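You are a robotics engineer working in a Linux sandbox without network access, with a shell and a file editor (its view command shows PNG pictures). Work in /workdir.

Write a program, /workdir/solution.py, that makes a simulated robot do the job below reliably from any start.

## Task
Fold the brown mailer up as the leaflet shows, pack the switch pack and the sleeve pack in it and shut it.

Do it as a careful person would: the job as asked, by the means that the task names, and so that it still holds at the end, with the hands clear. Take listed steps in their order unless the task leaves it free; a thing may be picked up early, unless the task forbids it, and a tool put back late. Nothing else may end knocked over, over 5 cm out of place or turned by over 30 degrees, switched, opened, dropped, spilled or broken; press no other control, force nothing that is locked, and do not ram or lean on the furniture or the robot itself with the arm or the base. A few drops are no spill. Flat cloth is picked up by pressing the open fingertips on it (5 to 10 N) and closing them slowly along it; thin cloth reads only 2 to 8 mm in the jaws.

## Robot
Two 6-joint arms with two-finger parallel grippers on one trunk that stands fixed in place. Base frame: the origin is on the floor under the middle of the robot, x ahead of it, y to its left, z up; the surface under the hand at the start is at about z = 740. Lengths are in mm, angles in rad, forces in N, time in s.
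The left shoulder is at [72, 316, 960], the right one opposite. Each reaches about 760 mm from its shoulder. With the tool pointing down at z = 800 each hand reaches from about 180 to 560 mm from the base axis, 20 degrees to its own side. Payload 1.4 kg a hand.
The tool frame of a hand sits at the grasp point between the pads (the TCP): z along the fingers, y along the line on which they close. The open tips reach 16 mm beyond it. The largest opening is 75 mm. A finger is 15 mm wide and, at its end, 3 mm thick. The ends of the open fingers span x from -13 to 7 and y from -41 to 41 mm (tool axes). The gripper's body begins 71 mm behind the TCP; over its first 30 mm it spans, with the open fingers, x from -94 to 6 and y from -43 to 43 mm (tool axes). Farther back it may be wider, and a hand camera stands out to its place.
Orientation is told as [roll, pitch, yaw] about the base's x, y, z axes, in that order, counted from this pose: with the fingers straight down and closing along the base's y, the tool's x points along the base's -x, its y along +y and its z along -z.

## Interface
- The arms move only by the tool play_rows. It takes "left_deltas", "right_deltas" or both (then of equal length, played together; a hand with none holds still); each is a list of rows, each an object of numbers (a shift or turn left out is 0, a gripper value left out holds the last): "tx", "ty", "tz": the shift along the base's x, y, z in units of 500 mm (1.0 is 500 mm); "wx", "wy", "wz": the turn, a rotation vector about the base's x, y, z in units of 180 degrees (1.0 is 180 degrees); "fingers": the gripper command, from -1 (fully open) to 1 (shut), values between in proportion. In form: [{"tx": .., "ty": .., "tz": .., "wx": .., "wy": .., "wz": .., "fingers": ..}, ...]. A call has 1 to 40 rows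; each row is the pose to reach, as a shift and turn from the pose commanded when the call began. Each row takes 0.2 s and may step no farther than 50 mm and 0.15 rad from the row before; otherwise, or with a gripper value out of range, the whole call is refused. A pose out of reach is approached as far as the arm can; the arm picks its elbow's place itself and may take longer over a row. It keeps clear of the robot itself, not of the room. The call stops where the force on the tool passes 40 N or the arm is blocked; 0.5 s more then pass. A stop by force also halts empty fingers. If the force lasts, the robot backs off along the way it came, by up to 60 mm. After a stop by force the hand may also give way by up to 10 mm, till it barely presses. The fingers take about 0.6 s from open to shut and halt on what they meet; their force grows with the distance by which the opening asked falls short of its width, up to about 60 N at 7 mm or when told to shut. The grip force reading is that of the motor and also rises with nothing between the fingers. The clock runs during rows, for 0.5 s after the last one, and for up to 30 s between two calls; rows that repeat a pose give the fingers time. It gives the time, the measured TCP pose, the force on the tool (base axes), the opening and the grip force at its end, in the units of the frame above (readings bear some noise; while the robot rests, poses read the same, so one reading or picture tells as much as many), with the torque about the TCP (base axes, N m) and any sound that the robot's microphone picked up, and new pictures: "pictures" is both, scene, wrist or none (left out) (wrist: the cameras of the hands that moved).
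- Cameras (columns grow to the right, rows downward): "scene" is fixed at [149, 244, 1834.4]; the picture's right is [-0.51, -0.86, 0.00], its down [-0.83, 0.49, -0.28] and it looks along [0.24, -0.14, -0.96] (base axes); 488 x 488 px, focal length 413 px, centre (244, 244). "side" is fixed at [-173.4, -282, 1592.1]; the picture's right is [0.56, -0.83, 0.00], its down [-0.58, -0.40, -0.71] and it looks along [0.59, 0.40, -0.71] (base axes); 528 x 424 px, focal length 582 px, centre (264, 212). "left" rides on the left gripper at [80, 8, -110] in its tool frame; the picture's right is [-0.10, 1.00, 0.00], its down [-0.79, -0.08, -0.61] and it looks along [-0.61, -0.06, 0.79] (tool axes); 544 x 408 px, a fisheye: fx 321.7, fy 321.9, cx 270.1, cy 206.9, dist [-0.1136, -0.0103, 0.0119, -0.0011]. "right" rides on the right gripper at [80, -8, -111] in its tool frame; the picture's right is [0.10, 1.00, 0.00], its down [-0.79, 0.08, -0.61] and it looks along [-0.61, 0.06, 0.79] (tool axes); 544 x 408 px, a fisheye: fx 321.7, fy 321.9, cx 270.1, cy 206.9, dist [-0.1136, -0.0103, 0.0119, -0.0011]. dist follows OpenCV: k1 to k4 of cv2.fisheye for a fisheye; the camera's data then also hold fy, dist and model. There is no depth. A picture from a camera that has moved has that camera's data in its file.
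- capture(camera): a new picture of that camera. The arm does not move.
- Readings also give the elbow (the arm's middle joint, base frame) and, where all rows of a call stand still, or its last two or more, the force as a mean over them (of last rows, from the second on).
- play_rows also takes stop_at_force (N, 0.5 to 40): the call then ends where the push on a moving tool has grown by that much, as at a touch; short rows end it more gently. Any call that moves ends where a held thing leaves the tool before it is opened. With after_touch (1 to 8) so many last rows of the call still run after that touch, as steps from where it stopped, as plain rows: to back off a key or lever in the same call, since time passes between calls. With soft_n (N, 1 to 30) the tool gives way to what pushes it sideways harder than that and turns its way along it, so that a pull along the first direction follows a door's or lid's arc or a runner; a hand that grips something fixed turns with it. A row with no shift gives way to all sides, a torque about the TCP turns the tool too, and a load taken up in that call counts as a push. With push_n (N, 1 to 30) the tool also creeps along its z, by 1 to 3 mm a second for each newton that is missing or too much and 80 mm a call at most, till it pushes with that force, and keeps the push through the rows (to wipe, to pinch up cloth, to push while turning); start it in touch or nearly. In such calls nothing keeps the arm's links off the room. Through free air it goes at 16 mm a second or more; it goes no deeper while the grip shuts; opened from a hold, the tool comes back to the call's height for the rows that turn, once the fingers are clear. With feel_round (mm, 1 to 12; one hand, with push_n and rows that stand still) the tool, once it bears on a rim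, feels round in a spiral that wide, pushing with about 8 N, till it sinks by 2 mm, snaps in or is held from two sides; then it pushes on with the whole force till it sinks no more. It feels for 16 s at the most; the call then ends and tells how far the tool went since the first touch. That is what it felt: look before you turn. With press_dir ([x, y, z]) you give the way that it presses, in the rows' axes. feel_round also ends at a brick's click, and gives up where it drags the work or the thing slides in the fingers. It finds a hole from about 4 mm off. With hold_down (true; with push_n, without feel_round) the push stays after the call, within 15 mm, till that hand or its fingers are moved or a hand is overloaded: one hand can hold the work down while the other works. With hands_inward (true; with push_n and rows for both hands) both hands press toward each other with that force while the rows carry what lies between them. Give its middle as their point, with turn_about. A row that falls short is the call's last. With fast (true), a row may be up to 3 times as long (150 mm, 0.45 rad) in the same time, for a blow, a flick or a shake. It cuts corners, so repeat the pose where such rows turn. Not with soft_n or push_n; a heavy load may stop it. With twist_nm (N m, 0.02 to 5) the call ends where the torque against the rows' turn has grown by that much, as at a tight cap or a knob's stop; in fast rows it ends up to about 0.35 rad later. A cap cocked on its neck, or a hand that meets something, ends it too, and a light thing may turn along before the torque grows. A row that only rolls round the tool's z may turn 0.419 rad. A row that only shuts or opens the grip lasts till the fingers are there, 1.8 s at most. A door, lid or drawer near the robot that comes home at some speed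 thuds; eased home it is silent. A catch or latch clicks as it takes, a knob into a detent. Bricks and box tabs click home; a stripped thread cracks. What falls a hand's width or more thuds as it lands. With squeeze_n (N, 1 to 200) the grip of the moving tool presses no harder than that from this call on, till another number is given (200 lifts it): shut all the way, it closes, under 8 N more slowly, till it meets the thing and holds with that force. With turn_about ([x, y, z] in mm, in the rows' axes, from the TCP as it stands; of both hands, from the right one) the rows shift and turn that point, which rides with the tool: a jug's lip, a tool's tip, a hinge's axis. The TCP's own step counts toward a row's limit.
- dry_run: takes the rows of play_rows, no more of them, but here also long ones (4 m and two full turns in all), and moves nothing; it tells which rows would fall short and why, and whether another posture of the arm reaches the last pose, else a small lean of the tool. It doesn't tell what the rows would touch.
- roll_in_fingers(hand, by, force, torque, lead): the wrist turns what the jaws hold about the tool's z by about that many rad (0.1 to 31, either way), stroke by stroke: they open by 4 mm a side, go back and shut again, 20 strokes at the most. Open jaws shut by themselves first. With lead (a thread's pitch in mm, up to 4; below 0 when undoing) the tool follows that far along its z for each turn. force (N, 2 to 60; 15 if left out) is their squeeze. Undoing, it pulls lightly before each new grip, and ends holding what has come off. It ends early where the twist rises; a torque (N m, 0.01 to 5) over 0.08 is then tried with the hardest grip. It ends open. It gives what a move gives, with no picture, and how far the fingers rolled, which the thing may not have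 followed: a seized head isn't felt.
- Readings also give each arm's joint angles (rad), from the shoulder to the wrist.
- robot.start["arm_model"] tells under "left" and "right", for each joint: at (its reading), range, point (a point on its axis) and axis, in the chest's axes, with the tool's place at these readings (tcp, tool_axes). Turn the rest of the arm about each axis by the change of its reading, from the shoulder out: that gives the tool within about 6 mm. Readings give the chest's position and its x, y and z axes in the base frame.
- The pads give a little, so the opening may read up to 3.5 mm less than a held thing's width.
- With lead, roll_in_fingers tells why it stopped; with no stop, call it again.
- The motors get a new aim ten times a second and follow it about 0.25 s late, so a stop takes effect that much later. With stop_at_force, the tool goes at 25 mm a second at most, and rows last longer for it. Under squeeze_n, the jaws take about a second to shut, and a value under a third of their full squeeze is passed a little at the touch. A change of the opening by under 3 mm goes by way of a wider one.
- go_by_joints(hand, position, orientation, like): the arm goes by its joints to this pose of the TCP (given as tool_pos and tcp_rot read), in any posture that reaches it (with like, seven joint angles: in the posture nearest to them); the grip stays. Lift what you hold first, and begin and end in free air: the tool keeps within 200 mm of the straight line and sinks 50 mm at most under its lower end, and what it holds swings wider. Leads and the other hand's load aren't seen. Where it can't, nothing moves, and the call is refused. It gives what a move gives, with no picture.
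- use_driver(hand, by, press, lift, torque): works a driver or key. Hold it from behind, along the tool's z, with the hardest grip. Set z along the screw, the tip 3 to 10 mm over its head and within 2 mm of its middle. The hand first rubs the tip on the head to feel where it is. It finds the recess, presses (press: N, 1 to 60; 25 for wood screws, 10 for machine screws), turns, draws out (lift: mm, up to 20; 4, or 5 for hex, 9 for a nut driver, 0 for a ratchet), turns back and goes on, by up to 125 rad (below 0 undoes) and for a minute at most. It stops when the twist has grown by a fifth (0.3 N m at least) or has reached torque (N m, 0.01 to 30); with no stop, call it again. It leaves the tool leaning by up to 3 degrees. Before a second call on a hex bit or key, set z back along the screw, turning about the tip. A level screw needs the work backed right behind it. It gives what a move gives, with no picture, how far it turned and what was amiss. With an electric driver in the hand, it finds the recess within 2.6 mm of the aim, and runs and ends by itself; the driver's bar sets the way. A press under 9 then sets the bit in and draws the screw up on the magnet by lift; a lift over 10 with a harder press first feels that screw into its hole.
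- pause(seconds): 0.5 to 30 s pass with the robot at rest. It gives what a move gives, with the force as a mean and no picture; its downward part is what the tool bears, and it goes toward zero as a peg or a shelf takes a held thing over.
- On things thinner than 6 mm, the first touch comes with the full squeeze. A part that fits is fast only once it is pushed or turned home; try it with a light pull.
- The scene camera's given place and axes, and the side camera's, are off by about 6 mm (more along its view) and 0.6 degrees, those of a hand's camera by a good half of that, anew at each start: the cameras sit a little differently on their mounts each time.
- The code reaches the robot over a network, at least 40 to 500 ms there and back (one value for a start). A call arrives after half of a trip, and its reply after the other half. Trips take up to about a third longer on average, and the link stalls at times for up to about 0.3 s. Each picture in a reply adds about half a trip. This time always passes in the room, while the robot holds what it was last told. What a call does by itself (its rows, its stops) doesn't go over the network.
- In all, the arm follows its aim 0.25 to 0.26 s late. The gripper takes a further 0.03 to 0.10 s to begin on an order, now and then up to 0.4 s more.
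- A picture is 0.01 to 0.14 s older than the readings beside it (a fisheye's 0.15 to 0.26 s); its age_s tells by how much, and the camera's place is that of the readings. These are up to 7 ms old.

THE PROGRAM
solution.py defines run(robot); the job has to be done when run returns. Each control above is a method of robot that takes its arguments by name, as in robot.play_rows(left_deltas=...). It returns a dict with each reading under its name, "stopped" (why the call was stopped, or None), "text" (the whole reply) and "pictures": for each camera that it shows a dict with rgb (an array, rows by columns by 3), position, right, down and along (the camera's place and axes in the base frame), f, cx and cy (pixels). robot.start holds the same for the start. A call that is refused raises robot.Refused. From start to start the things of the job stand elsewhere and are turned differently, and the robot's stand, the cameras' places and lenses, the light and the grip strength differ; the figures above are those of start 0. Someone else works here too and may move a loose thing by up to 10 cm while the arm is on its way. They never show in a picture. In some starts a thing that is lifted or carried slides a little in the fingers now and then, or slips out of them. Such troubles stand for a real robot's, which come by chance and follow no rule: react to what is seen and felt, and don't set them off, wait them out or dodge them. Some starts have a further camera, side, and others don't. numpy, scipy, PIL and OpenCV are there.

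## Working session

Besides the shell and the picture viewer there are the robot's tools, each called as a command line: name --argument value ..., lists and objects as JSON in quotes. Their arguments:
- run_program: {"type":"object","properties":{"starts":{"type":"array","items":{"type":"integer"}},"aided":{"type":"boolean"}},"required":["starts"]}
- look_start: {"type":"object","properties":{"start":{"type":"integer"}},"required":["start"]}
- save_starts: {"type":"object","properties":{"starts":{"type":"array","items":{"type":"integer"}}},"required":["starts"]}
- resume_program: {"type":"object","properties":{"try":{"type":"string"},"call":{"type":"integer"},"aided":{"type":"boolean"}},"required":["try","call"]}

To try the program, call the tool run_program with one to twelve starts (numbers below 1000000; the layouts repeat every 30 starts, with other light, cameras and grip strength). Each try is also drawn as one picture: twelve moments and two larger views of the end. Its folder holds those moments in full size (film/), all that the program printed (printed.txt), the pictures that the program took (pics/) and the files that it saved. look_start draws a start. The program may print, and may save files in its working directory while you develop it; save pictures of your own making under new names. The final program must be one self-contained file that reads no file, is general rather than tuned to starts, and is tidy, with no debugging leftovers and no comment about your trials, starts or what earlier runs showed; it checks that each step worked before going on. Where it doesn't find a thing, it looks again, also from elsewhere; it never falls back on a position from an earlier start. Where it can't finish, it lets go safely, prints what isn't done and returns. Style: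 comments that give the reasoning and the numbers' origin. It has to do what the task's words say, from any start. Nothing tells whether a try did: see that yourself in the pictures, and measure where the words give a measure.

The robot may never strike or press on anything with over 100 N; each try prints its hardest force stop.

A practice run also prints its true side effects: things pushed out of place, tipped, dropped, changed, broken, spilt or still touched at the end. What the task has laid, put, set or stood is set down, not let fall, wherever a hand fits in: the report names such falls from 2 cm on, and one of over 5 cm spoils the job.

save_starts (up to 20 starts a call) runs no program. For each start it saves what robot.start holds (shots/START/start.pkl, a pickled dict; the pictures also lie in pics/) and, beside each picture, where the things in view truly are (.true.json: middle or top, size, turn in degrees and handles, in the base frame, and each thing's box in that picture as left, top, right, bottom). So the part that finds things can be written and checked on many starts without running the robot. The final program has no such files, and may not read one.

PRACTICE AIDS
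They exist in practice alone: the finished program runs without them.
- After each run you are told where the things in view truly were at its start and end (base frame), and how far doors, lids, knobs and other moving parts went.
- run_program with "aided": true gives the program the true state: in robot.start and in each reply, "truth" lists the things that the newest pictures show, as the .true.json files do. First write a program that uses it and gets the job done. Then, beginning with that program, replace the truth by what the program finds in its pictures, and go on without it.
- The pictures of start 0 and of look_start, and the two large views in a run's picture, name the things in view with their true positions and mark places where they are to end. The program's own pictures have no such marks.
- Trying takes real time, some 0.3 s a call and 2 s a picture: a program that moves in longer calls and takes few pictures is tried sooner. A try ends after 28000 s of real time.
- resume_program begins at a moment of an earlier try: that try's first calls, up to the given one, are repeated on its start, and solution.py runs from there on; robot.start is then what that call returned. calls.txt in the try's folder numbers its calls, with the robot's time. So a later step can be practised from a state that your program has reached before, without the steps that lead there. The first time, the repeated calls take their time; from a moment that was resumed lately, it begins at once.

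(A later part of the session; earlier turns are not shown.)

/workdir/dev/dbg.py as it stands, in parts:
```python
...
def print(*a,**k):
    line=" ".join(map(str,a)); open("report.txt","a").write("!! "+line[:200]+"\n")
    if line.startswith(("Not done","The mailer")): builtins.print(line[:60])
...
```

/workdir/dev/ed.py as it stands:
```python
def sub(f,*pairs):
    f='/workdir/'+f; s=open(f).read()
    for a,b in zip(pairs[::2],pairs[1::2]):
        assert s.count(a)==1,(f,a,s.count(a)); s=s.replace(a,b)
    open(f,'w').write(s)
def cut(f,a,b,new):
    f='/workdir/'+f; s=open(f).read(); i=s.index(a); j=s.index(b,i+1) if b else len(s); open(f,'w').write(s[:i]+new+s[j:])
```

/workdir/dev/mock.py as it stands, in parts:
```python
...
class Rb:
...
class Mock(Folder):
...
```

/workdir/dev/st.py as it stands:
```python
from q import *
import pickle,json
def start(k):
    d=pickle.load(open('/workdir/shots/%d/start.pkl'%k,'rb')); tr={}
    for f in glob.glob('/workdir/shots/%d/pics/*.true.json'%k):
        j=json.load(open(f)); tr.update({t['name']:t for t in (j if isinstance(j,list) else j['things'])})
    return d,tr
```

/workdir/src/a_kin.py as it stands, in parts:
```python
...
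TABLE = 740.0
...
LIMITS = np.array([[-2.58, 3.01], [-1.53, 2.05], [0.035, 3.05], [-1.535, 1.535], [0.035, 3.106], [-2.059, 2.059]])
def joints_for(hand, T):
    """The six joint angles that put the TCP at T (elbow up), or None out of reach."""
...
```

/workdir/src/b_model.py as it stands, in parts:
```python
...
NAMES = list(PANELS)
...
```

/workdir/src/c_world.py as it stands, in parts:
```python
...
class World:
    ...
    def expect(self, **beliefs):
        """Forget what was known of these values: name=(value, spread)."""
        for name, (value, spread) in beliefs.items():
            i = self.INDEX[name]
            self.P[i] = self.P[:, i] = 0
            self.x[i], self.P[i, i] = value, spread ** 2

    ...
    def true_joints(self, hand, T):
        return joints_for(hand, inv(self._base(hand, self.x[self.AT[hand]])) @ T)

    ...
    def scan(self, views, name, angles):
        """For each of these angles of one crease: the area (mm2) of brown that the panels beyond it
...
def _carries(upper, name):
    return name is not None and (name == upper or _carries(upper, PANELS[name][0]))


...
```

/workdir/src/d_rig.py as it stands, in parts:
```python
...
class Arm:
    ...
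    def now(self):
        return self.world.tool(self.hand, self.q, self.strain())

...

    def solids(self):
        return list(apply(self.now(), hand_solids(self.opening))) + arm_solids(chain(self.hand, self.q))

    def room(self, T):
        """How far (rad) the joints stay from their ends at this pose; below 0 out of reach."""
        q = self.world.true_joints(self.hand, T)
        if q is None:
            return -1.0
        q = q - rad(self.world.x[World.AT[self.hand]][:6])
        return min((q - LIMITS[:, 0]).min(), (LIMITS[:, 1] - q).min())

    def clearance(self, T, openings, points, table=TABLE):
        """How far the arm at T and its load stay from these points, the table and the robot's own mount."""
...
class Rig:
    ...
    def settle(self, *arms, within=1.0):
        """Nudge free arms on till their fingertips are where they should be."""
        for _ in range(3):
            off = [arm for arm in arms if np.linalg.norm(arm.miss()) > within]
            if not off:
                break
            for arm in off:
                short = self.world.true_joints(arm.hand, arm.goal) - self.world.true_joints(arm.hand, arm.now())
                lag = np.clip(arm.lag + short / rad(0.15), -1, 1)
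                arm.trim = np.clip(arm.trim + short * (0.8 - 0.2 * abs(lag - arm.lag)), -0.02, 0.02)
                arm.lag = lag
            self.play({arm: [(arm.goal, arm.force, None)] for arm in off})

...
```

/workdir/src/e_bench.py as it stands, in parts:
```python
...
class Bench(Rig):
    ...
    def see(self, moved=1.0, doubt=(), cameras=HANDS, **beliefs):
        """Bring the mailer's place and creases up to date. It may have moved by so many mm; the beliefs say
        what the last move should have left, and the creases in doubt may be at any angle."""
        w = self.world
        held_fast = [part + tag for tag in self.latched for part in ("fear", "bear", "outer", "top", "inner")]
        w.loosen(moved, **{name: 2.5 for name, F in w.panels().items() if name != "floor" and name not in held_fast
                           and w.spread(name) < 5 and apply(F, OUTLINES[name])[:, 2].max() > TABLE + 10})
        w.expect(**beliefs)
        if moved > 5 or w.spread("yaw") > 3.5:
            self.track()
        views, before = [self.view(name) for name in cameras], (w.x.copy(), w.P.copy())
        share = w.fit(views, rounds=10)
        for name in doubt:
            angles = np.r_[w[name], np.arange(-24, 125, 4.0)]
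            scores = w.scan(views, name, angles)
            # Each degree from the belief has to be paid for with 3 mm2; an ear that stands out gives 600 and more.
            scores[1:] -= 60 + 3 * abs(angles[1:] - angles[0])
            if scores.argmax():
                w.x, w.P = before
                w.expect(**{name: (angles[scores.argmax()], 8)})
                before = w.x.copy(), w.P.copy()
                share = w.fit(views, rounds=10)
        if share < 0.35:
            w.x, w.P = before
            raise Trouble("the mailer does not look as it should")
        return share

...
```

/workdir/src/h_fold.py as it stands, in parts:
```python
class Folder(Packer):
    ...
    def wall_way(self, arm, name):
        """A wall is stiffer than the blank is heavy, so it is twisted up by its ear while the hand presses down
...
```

View /workdir/dev/a.png

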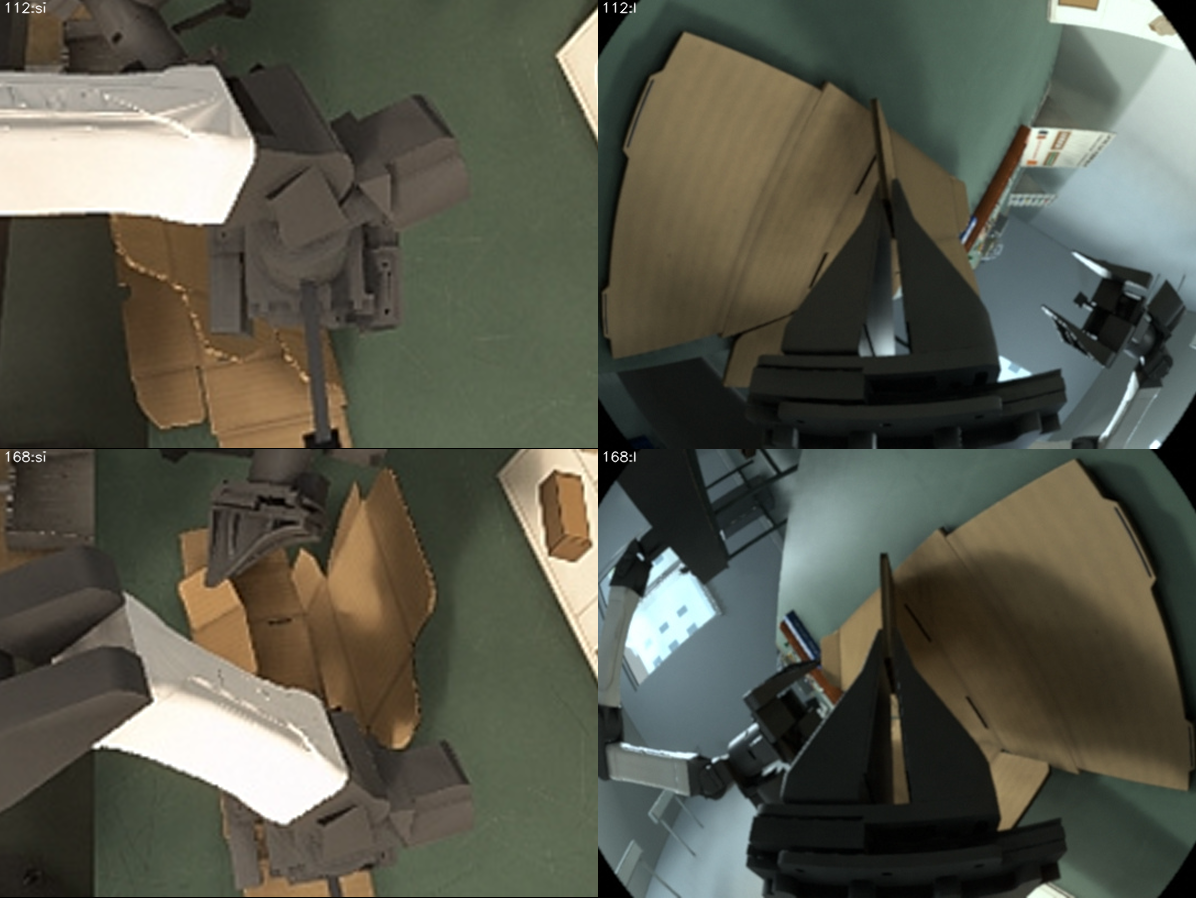

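```bash
cd /workdir/dev; cat mock.py | cut -c1-240; cat q.py | cut -c1-200 | head -20
```

```text
"""mock.py k1 k2 .. [v]: kinematic dry run of the whole program on saved layouts"""
from st import *
import sys,time,traceback
class Rb:
    class Refused(Exception): pass
def tele(a,T):
    q=a.world.true_joints(a.hand,T); a.q=a.world.reading_for(a.hand,q,np.zeros(6)); a.told=chain(a.hand,a.q)[-1]
class Mock(Folder):
    rows=0; verbose=False
    def play(s,plans,**o):
        n=max(map(len,plans.values())); s.rows+=n+4; who=[f.name for f in traceback.extract_stack()[-5:-1] if f.name not in("move","attempt","work")]
        for k in range(n):
            for a,p in plans.items():
                T,F,op=p[min(k,len(p)-1)]; a.order(T,F); tele(a,T)
                if op is not None: a.opening=op if op>0 else {"ear":2,"front wall":2,"back ear":2,"tuck flap":2,"side wall":8.5,"side flap's edge":8.5,"switch pack":54,"sleeve pack":45}.get(a.task,0)
            if k%3 and k<n-1: continue
            for a in plans:
                ld,a.load=a.load,None
                for what,v in (("room",a.room(a.goal)*100),("thing",a.clearance(a.goal,{round(a.opening)},np.concatenate([[(0,0,0)],*[p for n_,p in s.things.items() if n_!=a.task]]),0)-2),("arm",a.clearance(a.goal,{round(a.opening)},crust(s
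                    key=(a.tag,what,"/".join(who[-2:]))
                    if v<0: s.bad[key]=min(s.bad.get(key,0),round(v))
                a.load=ld
    def settle(s,*a,**k): pass
    def wait(s,t): s.rows+=5*t
    def track(s): return False
    def view(s,n): return n
    def see(s,moved=1,doubt=(),cameras=(),**b):
        s.world.expect(**{n:((40 if 'ear' in n else 22) if v[1]==15 else v[0],1) for n,v in b.items()})
        c=s.crowding(s.card())(s.bench())
        if c>8: s.bad["crowd",]=round(c)
    def seat(s,a): s.heard=""; s._n=0; Folder.seat(s,a)
    def release(s,*a):
        if any(x.task=="top" for x in a): s.heard="click"
        Folder.release(s,*a)
    def bring(s,wish,poses,*a,**k):
        if s.verbose:
            D=bench_at(*wish)@inv(s.bench()); th=np.concatenate(list(s.things.values()))
            print("      at wish:",*["%d%s r%.2f c%d"%(i,x.tag,x.room(D@T),x.clearance(D@T,{30},th,0)) for i,(x,T) in enumerate(poses) if x.room(D@T)<.08 or x.clearance(D@T,{30},th,0)<8])
        Folder.bring(s,wish,poses,*a,**k)
    def drag(s,g): s.drags+=1; Folder.drag(s,g)
    def survey(s):
        v=View('scene',s.robot.start['pictures']['scene'])
        for a in s.arms.values(): v.hide(v.T,a.solids(),3)
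        m=s.tr['brown mailer']; s.world.expect(x=(m['centre'][0],1),y=(m['centre'][1],1),yaw=(m['yaw'],1)); s.note_table(v); s.stand_back(s.left,s.right); s.packs={}
        s.left.bound=max(s.left.bound,s.tr['sleeve pack']['centre'][1]+130)
        for n in PACKS: s.note_pack(n,pose(turn(Z,s.tr[n]['yaw']),s.tr[n]['centre']))
    def note_things(s): pass
    def seat_camera(s,a,v): return True
    def attempt(s,what,step,*args):
        s.bad={}; s.drags=0; t0=time.process_time()
        try: step(*args)
        except Trouble as e: print("  !!",what,e,s.place().round(),[f.name for f in traceback.extract_tb(e.__traceback__)][2:]); raise
        if s.bad or s.verbose or s.drags>7: print("  ",what,s.place().round(),"t%d cpu%.0f d%d"%(s.rows/5,time.process_time()-t0,s.drags),*[" ".join(k)+"=%d"%v for k,v in s.bad.items()],s.packs[args[0]][:2,3].round() if 'aside' in what else
def mock(k,verbose=False):
    global find_pack
    r=Rb(); r.start,tr=start(k); s=Mock(r); s.tr=tr; s.verbose=verbose; s.world.fit=lambda *a,**k:1.0
    Folder.pick.__globals__['find_pack']=lambda v,n,*a:s.packs[n]
    print("start",k); t0=time.time()
    try:
        for st in s.steps(): s.attempt(*st)
    except Trouble: pass
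    print("   edge %d near %d  t%d cpu %d"%(s.table.edge,s.table.near/s.table.back[0],s.rows/5,time.time()-t0)); return s
if __name__=="__main__":
    for k in sys.argv[1:]:
        if k!="v": mock(int(k),"v" in sys.argv)
"""offline queries: from q import *"""
import glob
for _f in sorted(glob.glob('/workdir/src/*.py')): exec(open(_f).read())
from scipy.spatial import ConvexHull
np.set_printoptions(precision=2,suppress=True,linewidth=200)
B=pose(None,(415,0,TABLE))
def setB(x,y=0,yaw=0): B[:]=pose(turn(Z,yaw),(x,y,TABLE))
def P(x,y,h,yaw=0,lean=0,spin=0,at=TIP): return B@grip_pose(np.array([x,y,h],float),yaw,lean,spin,np.array(at,float))
_g=np.stack(np.meshgrid(np.arange(-224,224,2.),np.arange(-118,284,2.)),-1).reshape(-1,2); _l=panel_at(_g)
def card(**ang):
    for k in list(ang):
        if k+"L" in NAMES: ang.setdefault(k+"L",ang[k]); ang.setdefault(k+"R",ang[k])
    return frames(B@pose(turn(Z,-90),(0,0,HALF)),ang)
def sdist(solids,pts):
    return np.array([(pts@(e:=ConvexHull(s).equations)[:,:3].T+e[:,3]).max(1).min() for s in solids])
PART=["f+"]*5+["f-"]*5+["body","wrist","stalk","cam","upper","fore","w1","w2"]
def solids(hand,T,op):
    q=joints_for(hand,T); return list(apply(T,hand_solids(op)))+([] if q is None else arm_solids(chain(hand,q)))
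def rm(hand,T):
    q=joints_for(hand,T)
```

```bash
cd /workdir/dev; python3 - <<'E'
from mock import *
r=Rb(); r.start,tr=start(3); s=Mock(r); w=s.world; L=s.left
for name,pl,first in (("back",(400,30,35),0),("front",(430,4,7),54)):
    w.expect(x=(pl[0],1),y=(pl[1],1),yaw=(pl[2]-90,1),**{name:(first,1)})
    panels,tool=s.wall_way(L,name)
    for a in (143,151,156,160,164):
        T=tool(a); q=joints_for('left',T); S=solids('left',T,2)
        z=np.array([x[:,2].min()-TABLE for x in S])
        print(name,a,"q",q,"room %.2f"%L.room(T),"low",PART[z.argmin()],z.min().round(), "body",z[10:14].round(), "clr %d"%L.clearance(T,{2},np.zeros((1,3)),0))
    w.expect(**{name:(77,1)})
print(LIMITS.T)
E
```

```text
back 143 q [ 0.24  0.48  2.73 -0.87  1.02 -1.63] room 0.32 low f- 29.0 body [49. 84. 74. 52.] clr 44
back 151 q [ 0.28  0.59  2.79 -1.13  1.1  -1.69] room 0.26 low f- 26.0 body [42. 74. 77. 58.] clr 22
back 156 q [ 0.31  0.7   2.83 -1.34  1.15 -1.71] room 0.19 low f- 24.0 body [35. 66. 76. 58.] clr 4
back 160 q [ 0.33  0.81  2.84 -1.51  1.19 -1.73] room 0.02 low f- 22.0 body [30. 59. 74. 59.] clr -11
back 164 q [ 0.35  0.93  2.84 -1.68  1.23 -1.75] room -0.15 low f- 20.0 body [24. 51. 72. 58.] clr -24
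front 143 q [ 0.15  0.87  1.65  0.77  0.63 -0.59] room 0.59 low f+ 28.0 body [47. 83. 72. 49.] clr 146
front 151 q [ 0.14  0.99  1.48  0.96  0.61 -0.58] room 0.58 low f+ 26.0 body [40. 73. 74. 55.] clr 155
front 156 q [ 0.13  1.09  1.35  1.1   0.59 -0.61] room 0.44 low f+ 23.0 body [33. 64. 73. 55.] clr 163
front 160 q [ 0.13  1.17  1.23  1.21  0.58 -0.63] room 0.32 low f+ 22.0 body [28. 57. 71. 56.] clr 169
front 164 q [ 0.12  1.26  1.11  1.34  0.57 -0.65] room 0.20 low f+ 20.0 body [22. 49. 69. 55.] clr 176
[[-2.58 -1.53  0.04 -1.53  0.04 -2.06]
 [ 3.01  2.05  3.05  1.53  3.11  2.06]]
```

```bash
cd /workdir; cat src/c_world.py
```

```text
def mesh(xs, ys, z):
    return np.stack(np.meshgrid(xs, ys, [float(z)], indexing="ij"), -1)[:, :, 0]


class View:
    """One picture with its lens and its place as the robot gives it."""

    def __init__(self, name, pic):
        self.name = name
        self.rgb = np.ascontiguousarray(pic["rgb"]).astype(np.uint8)
        u, _, vt = np.linalg.svd(np.array([pic["right"], pic["down"], pic["along"]], float).T)
        self.T = self.given = pose(u @ vt, pic["position"])    # T gets the corrected place
        self.f = np.array([pic["f"], pic.get("fy", pic["f"])], float)
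        self.c = np.array([pic["cx"], pic["cy"]], float)
        self.dist = np.array(pic["dist"], float) if pic.get("model") == "fisheye" else None
        self.soft = cv2.GaussianBlur(self.rgb.astype(np.float32), (0, 0), 0.7)
        self.hidden = np.ones(self.rgb.shape[:2], np.uint8)
        self.hidden[3:-3, 3:-3] = 0
        if self.dist is not None:
            rows, cols = np.indices(self.hidden.shape)
            self.hidden[np.hypot(cols - self.c[0], rows - self.c[1]) > 0.885 * self.f[0]] = 1
        self.joints = self.strain = None

    def project(self, T, points):
        P = (np.asarray(points, float) - T[:3, 3]) @ T[:3, :3]
        if self.dist is None:
            return P[..., :2] / np.maximum(P[..., 2:], 1.0) * self.f + self.c
        r = np.maximum(np.hypot(P[..., 0], P[..., 1]), 1e-9)
        t = np.arctan2(r, P[..., 2])
        return P[..., :2] * (t * np.polyval([*self.dist[::-1], 1], t * t) / r)[..., None] * self.f + self.c

    def sample(self, pixels):
        g = pixels.astype(np.float32)
        return (cv2.remap(self.soft, g[..., 0], g[..., 1], cv2.INTER_LINEAR),
                cv2.remap(self.hidden, g[..., 0], g[..., 1], cv2.INTER_NEAREST, borderValue=1) == 0)

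    def plan(self, xs, ys, z):
        """The level plane at height z as a picture with rows along x, and where it is in sight."""
        return self.sample(self.project(self.T, mesh(xs, ys, z)))

    def covered(self, *outlines):
        mask = np.zeros_like(self.hidden)
        for outline in outlines:
            cv2.fillPoly(mask, [(8 * self.project(self.T, outline)).astype(np.int32)], 1, shift=3)
        return mask > 0

    def hide(self, T, solids, margin):
        mask = np.zeros_like(self.hidden)
        for solid in solids:
            ahead = solid[(solid - T[:3, 3]) @ T[:3, 2] > 5]
            if len(ahead) > 2:
                cv2.fillConvexPoly(mask, cv2.convexHull(self.project(T, ahead).astype(np.int32)), 1)
        self.hidden |= cv2.dilate(mask, np.ones((2 * margin + 1,) * 2, np.uint8))


def finger_tips(view, mount, opening):
    """The pixels of the two open fingertips in their own hand's picture, or None."""
    tips = []
    along, across = np.arange(-45, 30, 0.25), np.arange(-30, 30, 0.25)
    for s in (1, -1):
        p = np.array([5, s * (opening / 2 + 1), 16.0])
        a, b = view.project(mount, [p, p - 10 * Z])
        d = unit(a - b)
        n = np.array([-d[1], d[0]])
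        im = view.sample(a + along[:, None, None] * d + across[None, :, None] * n)[0].mean(2)
        level = (np.percentile(im[:60], 20) + np.median(im[120:])) / 2
        for _ in range(2):
            blobs = ndimage.label(im < level)[0]
            root = blobs[20][blobs[20] > 0]
            if not len(root):
                return None
            finger = blobs == np.bincount(root).argmax()
            end = np.flatnonzero(finger.any(1)).max()
            if not 50 < end < 280 or finger[end - 16].sum() > 50:
                return None
            middle = np.nonzero(finger[end - 16:])[1].mean()
            level = (im[end - 30, int(middle)] + im[end + 14, int(middle)]) / 2
        tips.append(a + along[end] * d + (across[0] + middle * 0.25) * n)
    return np.array(tips)


def first_hits(F, eye, points):
    """For the rays from eye through points: where (1 is at the point) they meet each panel, else infinity."""
    R, o = F[:, :3, :3], F[:, :3, 3]
    e = np.einsum("pi,pij->pj", eye - o, R)
    d = (points - eye) @ R
    t = -e[:, 2:] / np.where(abs(d[..., 2]) < 1e-6, 1e-6, d[..., 2])
    inside = panel_at(e[:, None, :2] + t[..., None] * d[..., :2]) == np.arange(len(F))[:, None]
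    return np.where(inside & (t > 0), t, np.inf)


class World:
    """All that is estimated from pictures, as one Gaussian."""
    ARM = np.r_[1.0, 1.2, 1.2, 2.2, 2.2, 2.8, [0.9] * 3, [5.0] * 3, 0.07, 0.4, [0.3] * 3, [0.25] * 3]
    FIXED = np.r_[6.0, 6.0, 12.0, [0.6] * 3]
    AT = {"left": slice(0, 20), "right": slice(20, 40), "scene": slice(40, 46), "side": slice(46, 52)}
    BOX = ["x", "y", "z", "roll", "pitch", "yaw"] + NAMES[1:]
    INDEX = {name: 52 + i for i, name in enumerate(BOX)}

    def __init__(self):
        spread = np.r_[self.ARM, self.ARM, self.FIXED, self.FIXED, 15, 15, 0.1, 0.03, 0.03, 4, [0.1] * 16]
        self.x, self.P = np.zeros(len(spread)), np.diag(spread ** 2)
        self["z"] = TABLE + HALF
        self.mount = {}

    def __getitem__(self, name):
        return self.x[self.INDEX[name]]

    def __setitem__(self, name, value):
        self.x[self.INDEX[name]] = value

    def spread(self, name):
        return np.sqrt(self.P[self.INDEX[name], self.INDEX[name]])

    def expect(self, **beliefs):
        """Forget what was known of these values: name=(value, spread)."""
        for name, (value, spread) in beliefs.items():
            i = self.INDEX[name]
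            self.P[i] = self.P[:, i] = 0
            self.x[i], self.P[i, i] = value, spread ** 2

    def loosen(self, mm=0.0, **spreads):
        for name, spread in {"x": mm, "y": mm, "yaw": mm / 2, **spreads}.items():
            self.P[self.INDEX[name], self.INDEX[name]] += spread ** 2

    def floor(self):
        b = self.x[52:58]
        return pose(turn(Z, b[5]) @ from_rotvec(rad([b[3], b[4], 0])), b[:3])

    def ground(self):
        """The mailer's axes, level, with the origin on the table under the middle of its floor."""
        return pose(turn(Z, self["yaw"]), (self["x"], self["y"], TABLE))

    def panels(self, **angles):
        return frames(self.floor(), {**dict(zip(NAMES[1:], self.x[58:])), **angles})

    def _base(self, hand, a):
        foot, R = np.array([60, 300 * SIGN[hand], 920.0]), from_rotvec(rad(a[6:9]))
        return pose(R, foot - R @ foot + a[9:12])

    @staticmethod
    def _joint_error(hand, a, q, strain):
        torque = weight_torques(hand, chain(hand, q)) + STIFF * strain
        return rad(a[:6] - (0.12 + a[12]) * np.clip(torque / (STIFF * DRAG), -1, 1)
                   - (1 + a[13]) * torque * (0.04, 0.04, 0.04, 0.1, 0.1, 0.1))

    def tool(self, hand, q, strain, a=None):
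        """Where the TCP truly is when the joints read q and trail their command by strain."""
        a = self.x[self.AT[hand]] if a is None else a
        return self._base(hand, a) @ chain(hand, q + self._joint_error(hand, a, q, strain))[-1]

    def true_joints(self, hand, T):
        return joints_for(hand, inv(self._base(hand, self.x[self.AT[hand]])) @ T)

    def reading_for(self, hand, q, strain):
        return q - self._joint_error(hand, self.x[self.AT[hand]], q, strain)

    def camera(self, view, a=None):
        a = self.x[self.AT[view.name]] if a is None else a
        if view.name not in HANDS:
            return view.given @ pose(from_rotvec(rad(a[3:])), a[:3])
        R = from_rotvec(rad(a[14:17]))
        return (self.tool(view.name, view.joints, view.strain, a) @ pose(R, TIP - R @ TIP + a[17:20])
                @ self.mount[view.name])

    def _camera_slopes(self, view):
        """Shift and turn (own axes) of the camera for each unit of its parameters and of this picture's jitter."""
        a, back = self.x[self.AT[view.name]], inv(self.camera(view))
        moved = [back @ self.camera(view, a + 0.01 * e) for e in np.eye(len(a))]
        slopes = np.array([[*D[:3, 3], D[2, 1], D[0, 2], D[1, 0]] for D in moved]).T * 100
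        if view.name not in HANDS:
            return slopes, np.diag([0.05] * 3 + [2e-4] * 3)
        loose = 1 + 0.5 * abs(view.strain * STIFF).max()
        return slopes, np.diag([0.35] * 3 + [rad(0.09)] * 3) * loose

    def rim_in(self, view):
        """The rim points that this view shows: indices, places, pixels, outward normals in the picture,
        pixels along those for each mm, and which of them have no card behind them."""
        panel, beyond, T = RIM_PANEL, RIM_NEXT, view.T
        F = np.array(list(self.panels().values()))
        R, eye = F[panel, :3, :3], T[:3, 3]
        p = np.einsum("nij,nj->ni", R, RIM_AT) + F[panel, :3, 3]
        t, face = np.einsum("nij,nj->ni", R, RIM_ALONG), R[:, :, 2]
        k = np.cross(t, p - eye)
        far, across = np.linalg.norm(p - eye, axis=1), np.linalg.norm(k, axis=1)
        k *= (np.sign((k * np.cross(t, face)).sum(1)) / np.maximum(across, 1e-6))[:, None]
        crease = beyond != 255
        # The outline is drawn by the card's near or far face, or by the round back of a crease.
        p = p + HALF * np.where(crease[:, None], k, np.sign((k * face).sum(1))[:, None] * face)
        pixel = far / view.f[0]
        hits = first_hits(F, eye, p + k * (2.5 * pixel)[:, None]).min(0)
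        covered = first_hits(F, eye, p - k * (2.0 * pixel)[:, None])
        covered[panel, np.arange(len(p))] = np.inf
        covered[beyond[crease], np.flatnonzero(crease)] = np.inf
        open_ = np.isinf(hits)
        keep = (across > 0.25 * far) & (open_ | ((hits - 1) * far > 6) & ((covered.min(0) - 1) * far > -4))
        uv = view.project(T, p)
        keep &= view.sample(uv[None])[1][0] & ((p - eye) @ T[:3, 2] > 20)
        p, uv = p[keep], uv[keep]
        grad = np.stack([view.project(T, p + 0.01 * e) - uv for e in np.eye(3)], 2) * 100
        along = np.einsum("nij,nj->ni", grad, t[keep])
        normal = np.c_[along[:, 1], -along[:, 0]] / np.linalg.norm(along, axis=1)[:, None]
        normal *= np.sign(np.einsum("ni,nij,nj->n", normal, grad, k[keep]))[:, None]
        return np.flatnonzero(keep), p, uv, normal, np.einsum("ni,nij->nj", normal, grad), open_[keep]

    def shadow(self, view, names, **angles):
        """The pixels that these panels cover."""
        F = self.panels(**angles)
        return view.covered(*(apply(F[name], OUTLINES[name]) for name in names))

    def scan(self, views, name, angles):
        """For each of these angles of one crease: the area (mm2) of brown that the panels beyond it
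        account for, less the area that they should cover and that isn't brown."""
        moving, scores = [n for n in NAMES if _carries(name, n)], np.zeros(len(angles))
        for view in views:
            red = np.log((view.soft[..., 0] + 8) / (view.soft[..., 1] + 8))
            rest, seen = self.shadow(view, set(NAMES) - set(moving)), view.hidden == 0
            if (rest & seen).sum() > 100:
                # Card is redder than grey by about 0.3, so half way is 0.15.
                card = np.clip((red - np.median(red[rest & seen]) + 0.15) / 0.07, -1, 1) * (seen & ~rest)
                # Wood in the room is as brown, so brown counts only in front of the table.
                card[(card > 0) & ~view.covered(self.ground()[:3, 3] + ROUND_ABOUT)] = 0
                middle = apply(self.panels()[name], OUTLINES[name].mean(0))
                pixel = np.linalg.norm(middle - view.T[:3, 3]) / view.f[0]
                scores += [card[self.shadow(view, moving, **{name: a})].sum() * pixel ** 2 for a in angles]
        return scores

    def _box_slopes(self, panel, p, g):
        F = self.panels()
        M = F["floor"]
        moment = np.cross(p - M[:3, 3], g) * rad(1)
        J = np.zeros((len(p), 22))
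        J[:, :3], J[:, 3:6] = g, moment @ np.c_[M[:3, :2], Z]
        for j, name in enumerate(NAMES[1:]):
            _, at, axis, _ = PANELS[name]
            on = CARRIES[j + 1, panel]
            J[on, 6 + j] = np.cross(p[on] - apply(F[name], (*at, 0)), g[on]) @ (F[name][:3, :3] @ axis) * rad(1)
        return J

    def fit(self, views, rounds=7, inner=False):
        """Pull the model's rim onto the edges in these pictures; gives the share of the rim that lies on one."""
        n, x0 = len(self.x), self.x.copy()
        size = n + 6 * len(views)
        C = np.eye(size)
        C[:n, :n] = self.P
        prior, d = np.linalg.inv(C), np.zeros(size)
        slopes = [self._camera_slopes(v) for v in views]
        wide = C
        for turn_ in range(rounds):
            Js, offsets, widths, found, panels = [], [], [], [], []
            for j, (view, (slope, jitter)) in enumerate(zip(views, slopes)):
                own = slice(n + 6 * j, n + 6 * j + 6)
                e = jitter @ d[own]
                T = view.T = self.camera(view) @ pose(from_rotvec(e[3:]), e[:3])
                i, p, uv, normal, g, open_ = self.rim_in(view)
                if not inner:
                    i, p, uv, normal, g, open_ = (a[open_] for a in (i, p, uv, normal, g, open_))
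                if not len(i):
                    continue
                Jc = -np.c_[g @ T[:3, :3], np.cross(p - T[:3, 3], g) @ T[:3, :3]]
                J = np.zeros((len(i), size))
                J[:, self.AT[view.name]], J[:, own] = Jc @ slope, Jc @ jitter
                J[:, 52:n] = self._box_slopes(RIM_PANEL[i], p, g)
                width = np.clip(2.5 * np.sqrt(((J @ wide) * J).sum(1)), 3, 45)
                offset, ok = find_edges(view, uv, normal, width, open_)
                Js.append(J), offsets.append(offset), widths.append(width), found.append(ok * np.where(open_, 1, .3))
                panels.append(RIM_PANEL[i])
                view.marks = uv, normal, offset, ok, open_
            if not Js:
                self.x = x0
                return 0.0
            J, r, width, ok, panel = map(np.concatenate, (Js, offsets, widths, found, panels))
            step = np.zeros(size)
            for k in range(5):
                scale = np.maximum(0.8, width / (2 + 2 * k))
                w = ok / (1 + ((r - J @ step) / scale) ** 2) ** (1 + (k > 1)) / (1.5 * scale) ** 2
                H = prior + J.T @ (J * w[:, None])
                step = np.linalg.solve(H, J.T @ (w * r) - prior @ d)
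            d += step
            self.x = x0 + d[:n]
            C = np.linalg.inv(H)
            wide = 0.35 * wide + 0.65 * C
        self.P = (C[:n, :n] + C[:n, :n].T) / 2
        good = (ok > 0) & (abs(r - J @ step) < 1.5)
        self.support = {name: (int(good[panel == i].sum()), int((panel == i).sum())) for i, name in enumerate(NAMES)}
        return good.mean()


def _carries(upper, name):
    return name is not None and (name == upper or _carries(upper, PANELS[name][0]))


ROUND_ABOUT = np.array([turn(Z, a) @ (250, 0, 0) + (110, 0, 0) for a in range(0, 360, 15)])
CARRIES = np.array([[_carries(a, b) for b in NAMES] for a in NAMES])


FAINT = 0.05    # an edge's least contrast over two pixels, as a share of the brightness: above the cameras' grain


def edge_strength(view, uv, normal, steps, open_):
    colour, seen = view.sample(uv[:, None] + steps[None, :, None] * normal[:, None])
    brown, light = colour[..., 0] - colour[..., 1], colour.mean(2)
    level = light.mean(1, keepdims=True) + 20
    return np.where(open_[:, None], brown[:, :-2] - brown[:, 2:], abs(light[:, :-2] - light[:, 2:])) / level * seen[:, 1:-1]


def find_edges(view, uv, normal, width, open_):
    """How far along each normal the nearest good edge lies (pixels), and whether there is one."""
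    reach = int(np.ceil(width.max())) + 2
    steps = np.arange(-reach, reach + 1.0)
    strength, steps = edge_strength(view, uv, normal, steps, open_), steps[1:-1]
    near = np.clip(1 - 0.5 * (steps / width[:, None]) ** 2, 0, 1) * (abs(steps) <= width[:, None])
    peak = (strength[:, 1:-1] >= strength[:, :-2]) & (strength[:, 1:-1] >= strength[:, 2:])
    score = (strength * near)[:, 1:-1] * peak
    j, rows = score.argmax(1) + 1, np.arange(len(uv))
    a, b, c = strength[rows, j - 1], strength[rows, j], strength[rows, j + 1]
    return steps[j] + np.clip(0.5 * (a - c) / np.minimum(a - 2 * b + c, -1e-6), -1, 1), score.max(1) > FAINT
```

```bash
cd /workdir; grep -n "def pry" -A22 dev/h.py | cut -c1-250 | head -34; grep -E "^(240|242|244|246) " runs/072_start3/joints.txt | cut -d'|' -f1,3,5,7,8 | cut -c1-250
```

```text
25:def pry(s,a,name,hx,hy,yaw,r,spin,top,tilt=0,lean=5,F=4.2,op=50):
26-    d=turn(Z,yaw)@X; H=np.array([hx,hy,0.]); O=turn(np.cross(Z,d),-lean)@turn(d,tilt)@ori(yaw,0,spin)
27-    def A(t,r=r,F=F,T=0.3,**k):
28-        c,n=np.cos(rad(t)),np.sin(rad(t)); out=-c*d+n*Z; e=rad(max(t-22,0))
29-        return dict(to=put(s,H+r*out-1.5*d,O,op),force=fb(s,*(F*(d*np.cos(e)-Z*np.sin(e))+T*(n*d+c*Z))),**k)
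30-    s.travel(a,A(25,r+14)["to"],op)
31-    for k in range(4):
32-        s.move(a,A(20,r+14,0,0),A(0,r+5,0,0),A(0,r+5,0,-2.5),A(0,r,4,-2.5),A(0,T=-1.5,rows=3),*[A(t) for t in np.arange(4,top+1,4)],speed=80)
33-        brief(s,"pry",a,name); s.move(a,A(top-8,r+14,0,0)); brief(s,"off",a,name,"M")
34-        if s.last[name]>(30 if 'ear' in name else 8): return
35-    raise Trouble("pry")
36-def twist(s,arm,wall,a,e,phi,flip=1,u=112,r=38,out=0,off=0,M=None):
37-    g=1 if wall=="back" else -1; sg=SIGN[arm.hand]; ear=("bear" if g>0 else "fear")+arm.hand[0].upper()
38-    F=frames(s.world.floor() if M is None else M,{wall:a,ear:e})
39-    z=np.array([sg*np.cos(rad(phi)),-g*np.sin(rad(phi)),0]); O=np.c_[np.cross(Z,z),Z,z]
40-    if O[1,0]*g*flip>0: O=O*[-1,-1,1]
41-    return F[ear]@pose(O,np.array([-sg*u,g*(56.5+r),0])-O@TIP-out*z+off*Z)
42-def drag(s,x0,y0=0,psi=0,span=175,n=1,ratio=0.75):
43-    L,R=s.left,s.right; w=s.world; G=pose(turn(Z,psi),(x0,y0,TABLE))
44-    for k in range(n):
45-        B=bench(s); down={}; go={}
46-        for a in (L,R):
47-            g=SIGN[a.hand]; p=apply(B,(0,g*span,3)); d=(apply(G,(0,g*span,3))-p)/ratio
240 r 19 | strain  -0.19   0.67   0.29  -0.61   0.47   0.67 | short   0.07  -0.00  -0.07  -0.20   0.04   0.24 | felt  -1.10   0.30   1.30 | miss  -1.26  -0.79  -0.10 
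242 r 29 | strain   0.25  -1.45   0.11   0.04  -2.02  -0.19 | short   0.80  -0.81  -0.26  -0.36  -2.60   0.32 | felt   5.50   1.30  -2.30 | miss  -0.87 -14.74  -6.86 
244 r  4 | strain  -0.24   0.52   0.44  -0.47  -0.27  -0.46 | short   0.05  -0.17   0.08  -0.06  -0.57  -0.03 | felt   0.50  -0.10   1.20 | miss   0.18  -2.13  -0.99 
246 r 29 | strain   0.12  -1.21  -0.19   0.05  -2.80  -0.77 | short   0.60  -0.56  -0.57  -0.34  -3.28  -0.34 | felt   3.40  -0.10  -2.70 | miss  -1.60 -15.48  -6.55 
```

```bash
cd /workdir/dev; cat ed.py; python3 - <<'E'
from ed import *
sub('d_rig.py','''    def solids(self):
        return list(''','''    def shortfall(self):
        return self.world.true_joints(self.hand, self.goal) - self.world.true_joints(self.hand, self.now())

    def solids(self):
        return list(''',
'''                short = self.world.true_joints(arm.hand, arm.goal) - self.world.true_joints(arm.hand, arm.now())
''','''                short = arm.shortfall()
''')
sub('c_world.py','''    def scan(self, views, name, angles):
        """For each of these angles of one crease: the area (mm2) of brown that the panels beyond it
        account for, less the area that they should cover and that isn't brown."""
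        moving, scores = [n for n in NAMES if _carries(name, n)], np.zeros(len(angles))''',
'''    def scan(self, views, names, angles):
        """For each row of angles of these creases: the area (mm2) of brown that the panels beyond the first
        crease account for, less the area that they should cover and that isn't brown."""
        moving, scores = [n for n in NAMES if _carries(names[0], n)], np.zeros(len(angles))''',
'''**{name: a})].sum()''','''**dict(zip(names, a)))].sum()''')
cut('e_bench.py','''        for name in doubt:
''','''                before = w.x.copy(), w.P.copy()
''','''        for name in doubt:
            names, angles = [name], np.arange(-24, 125, 4.0)[:, None]
            if name.startswith("outer"):
                names, angles = [part + name[-1] for part in ("outer", "top", "inner")], SIDE_SHAPES
            angles = np.r_[[[w[n] for n in names]], angles]
            scores = w.scan(views, names, angles)
            # Each degree from the belief has to be paid for with 3 mm2; an ear that stands out gives 600 and more.
            scores[1:] -= 60 + 3 * abs(angles[1:] - angles[0]).max(1)
            if scores.argmax():
                w.x, w.P = before
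                w.expect(**{n: (angle, 8) for n, angle in zip(names, angles[scores.argmax()])})
''')
E
sed -n 45,64p ../src/e_bench.py
```

```text
def sub(f,*pairs):
    f='/workdir/'+f; s=open(f).read()
    for a,b in zip(pairs[::2],pairs[1::2]):
        assert s.count(a)==1,(f,a,s.count(a)); s=s.replace(a,b)
    open(f,'w').write(s)
def cut(f,a,b,new):
    f='/workdir/'+f; s=open(f).read(); i=s.index(a); j=s.index(b,i+1) if b else len(s); open(f,'w').write(s[:i]+new+s[j:])
    def see(self, moved=1.0, doubt=(), cameras=HANDS, **beliefs):
        """Bring the mailer's place and creases up to date. It may have moved by so many mm; the beliefs say
        what the last move should have left, and the creases in doubt may be at any angle."""
        w = self.world
        held_fast = [part + tag for tag in self.latched for part in ("fear", "bear", "outer", "top", "inner")]
        w.loosen(moved, **{name: 2.5 for name, F in w.panels().items() if name != "floor" and name not in held_fast
                           and w.spread(name) < 5 and apply(F, OUTLINES[name])[:, 2].max() > TABLE + 10})
        w.expect(**beliefs)
        if moved > 5 or w.spread("yaw") > 3.5:
            self.track()
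        views, before = [self.view(name) for name in cameras], (w.x.copy(), w.P.copy())
        share = w.fit(views, rounds=10)
        for name in doubt:
            angles = np.r_[w[name], np.arange(-24, 125, 4.0)]
            scores = w.scan(views, name, angles)
            # Each degree from the belief has to be paid for with 3 mm2; an ear that stands out gives 600 and more.
            scores[1:] -= 60 + 3 * abs(angles[1:] - angles[0])
            if scores.argmax():
                w.x, w.P = before
                w.expect(**{name: (angles[scores.argmax()], 8)})Traceback (most recent call last):
  File "<stdin>", line 2, in <module>
  File "/workdir/dev/ed.py", line 2, in sub
    f='/workdir/'+f; s=open(f).read()
                       ~~~~^^^
FileNotFoundError: [Errno 2] No such file or directory: '/workdir/d_rig.py'
```

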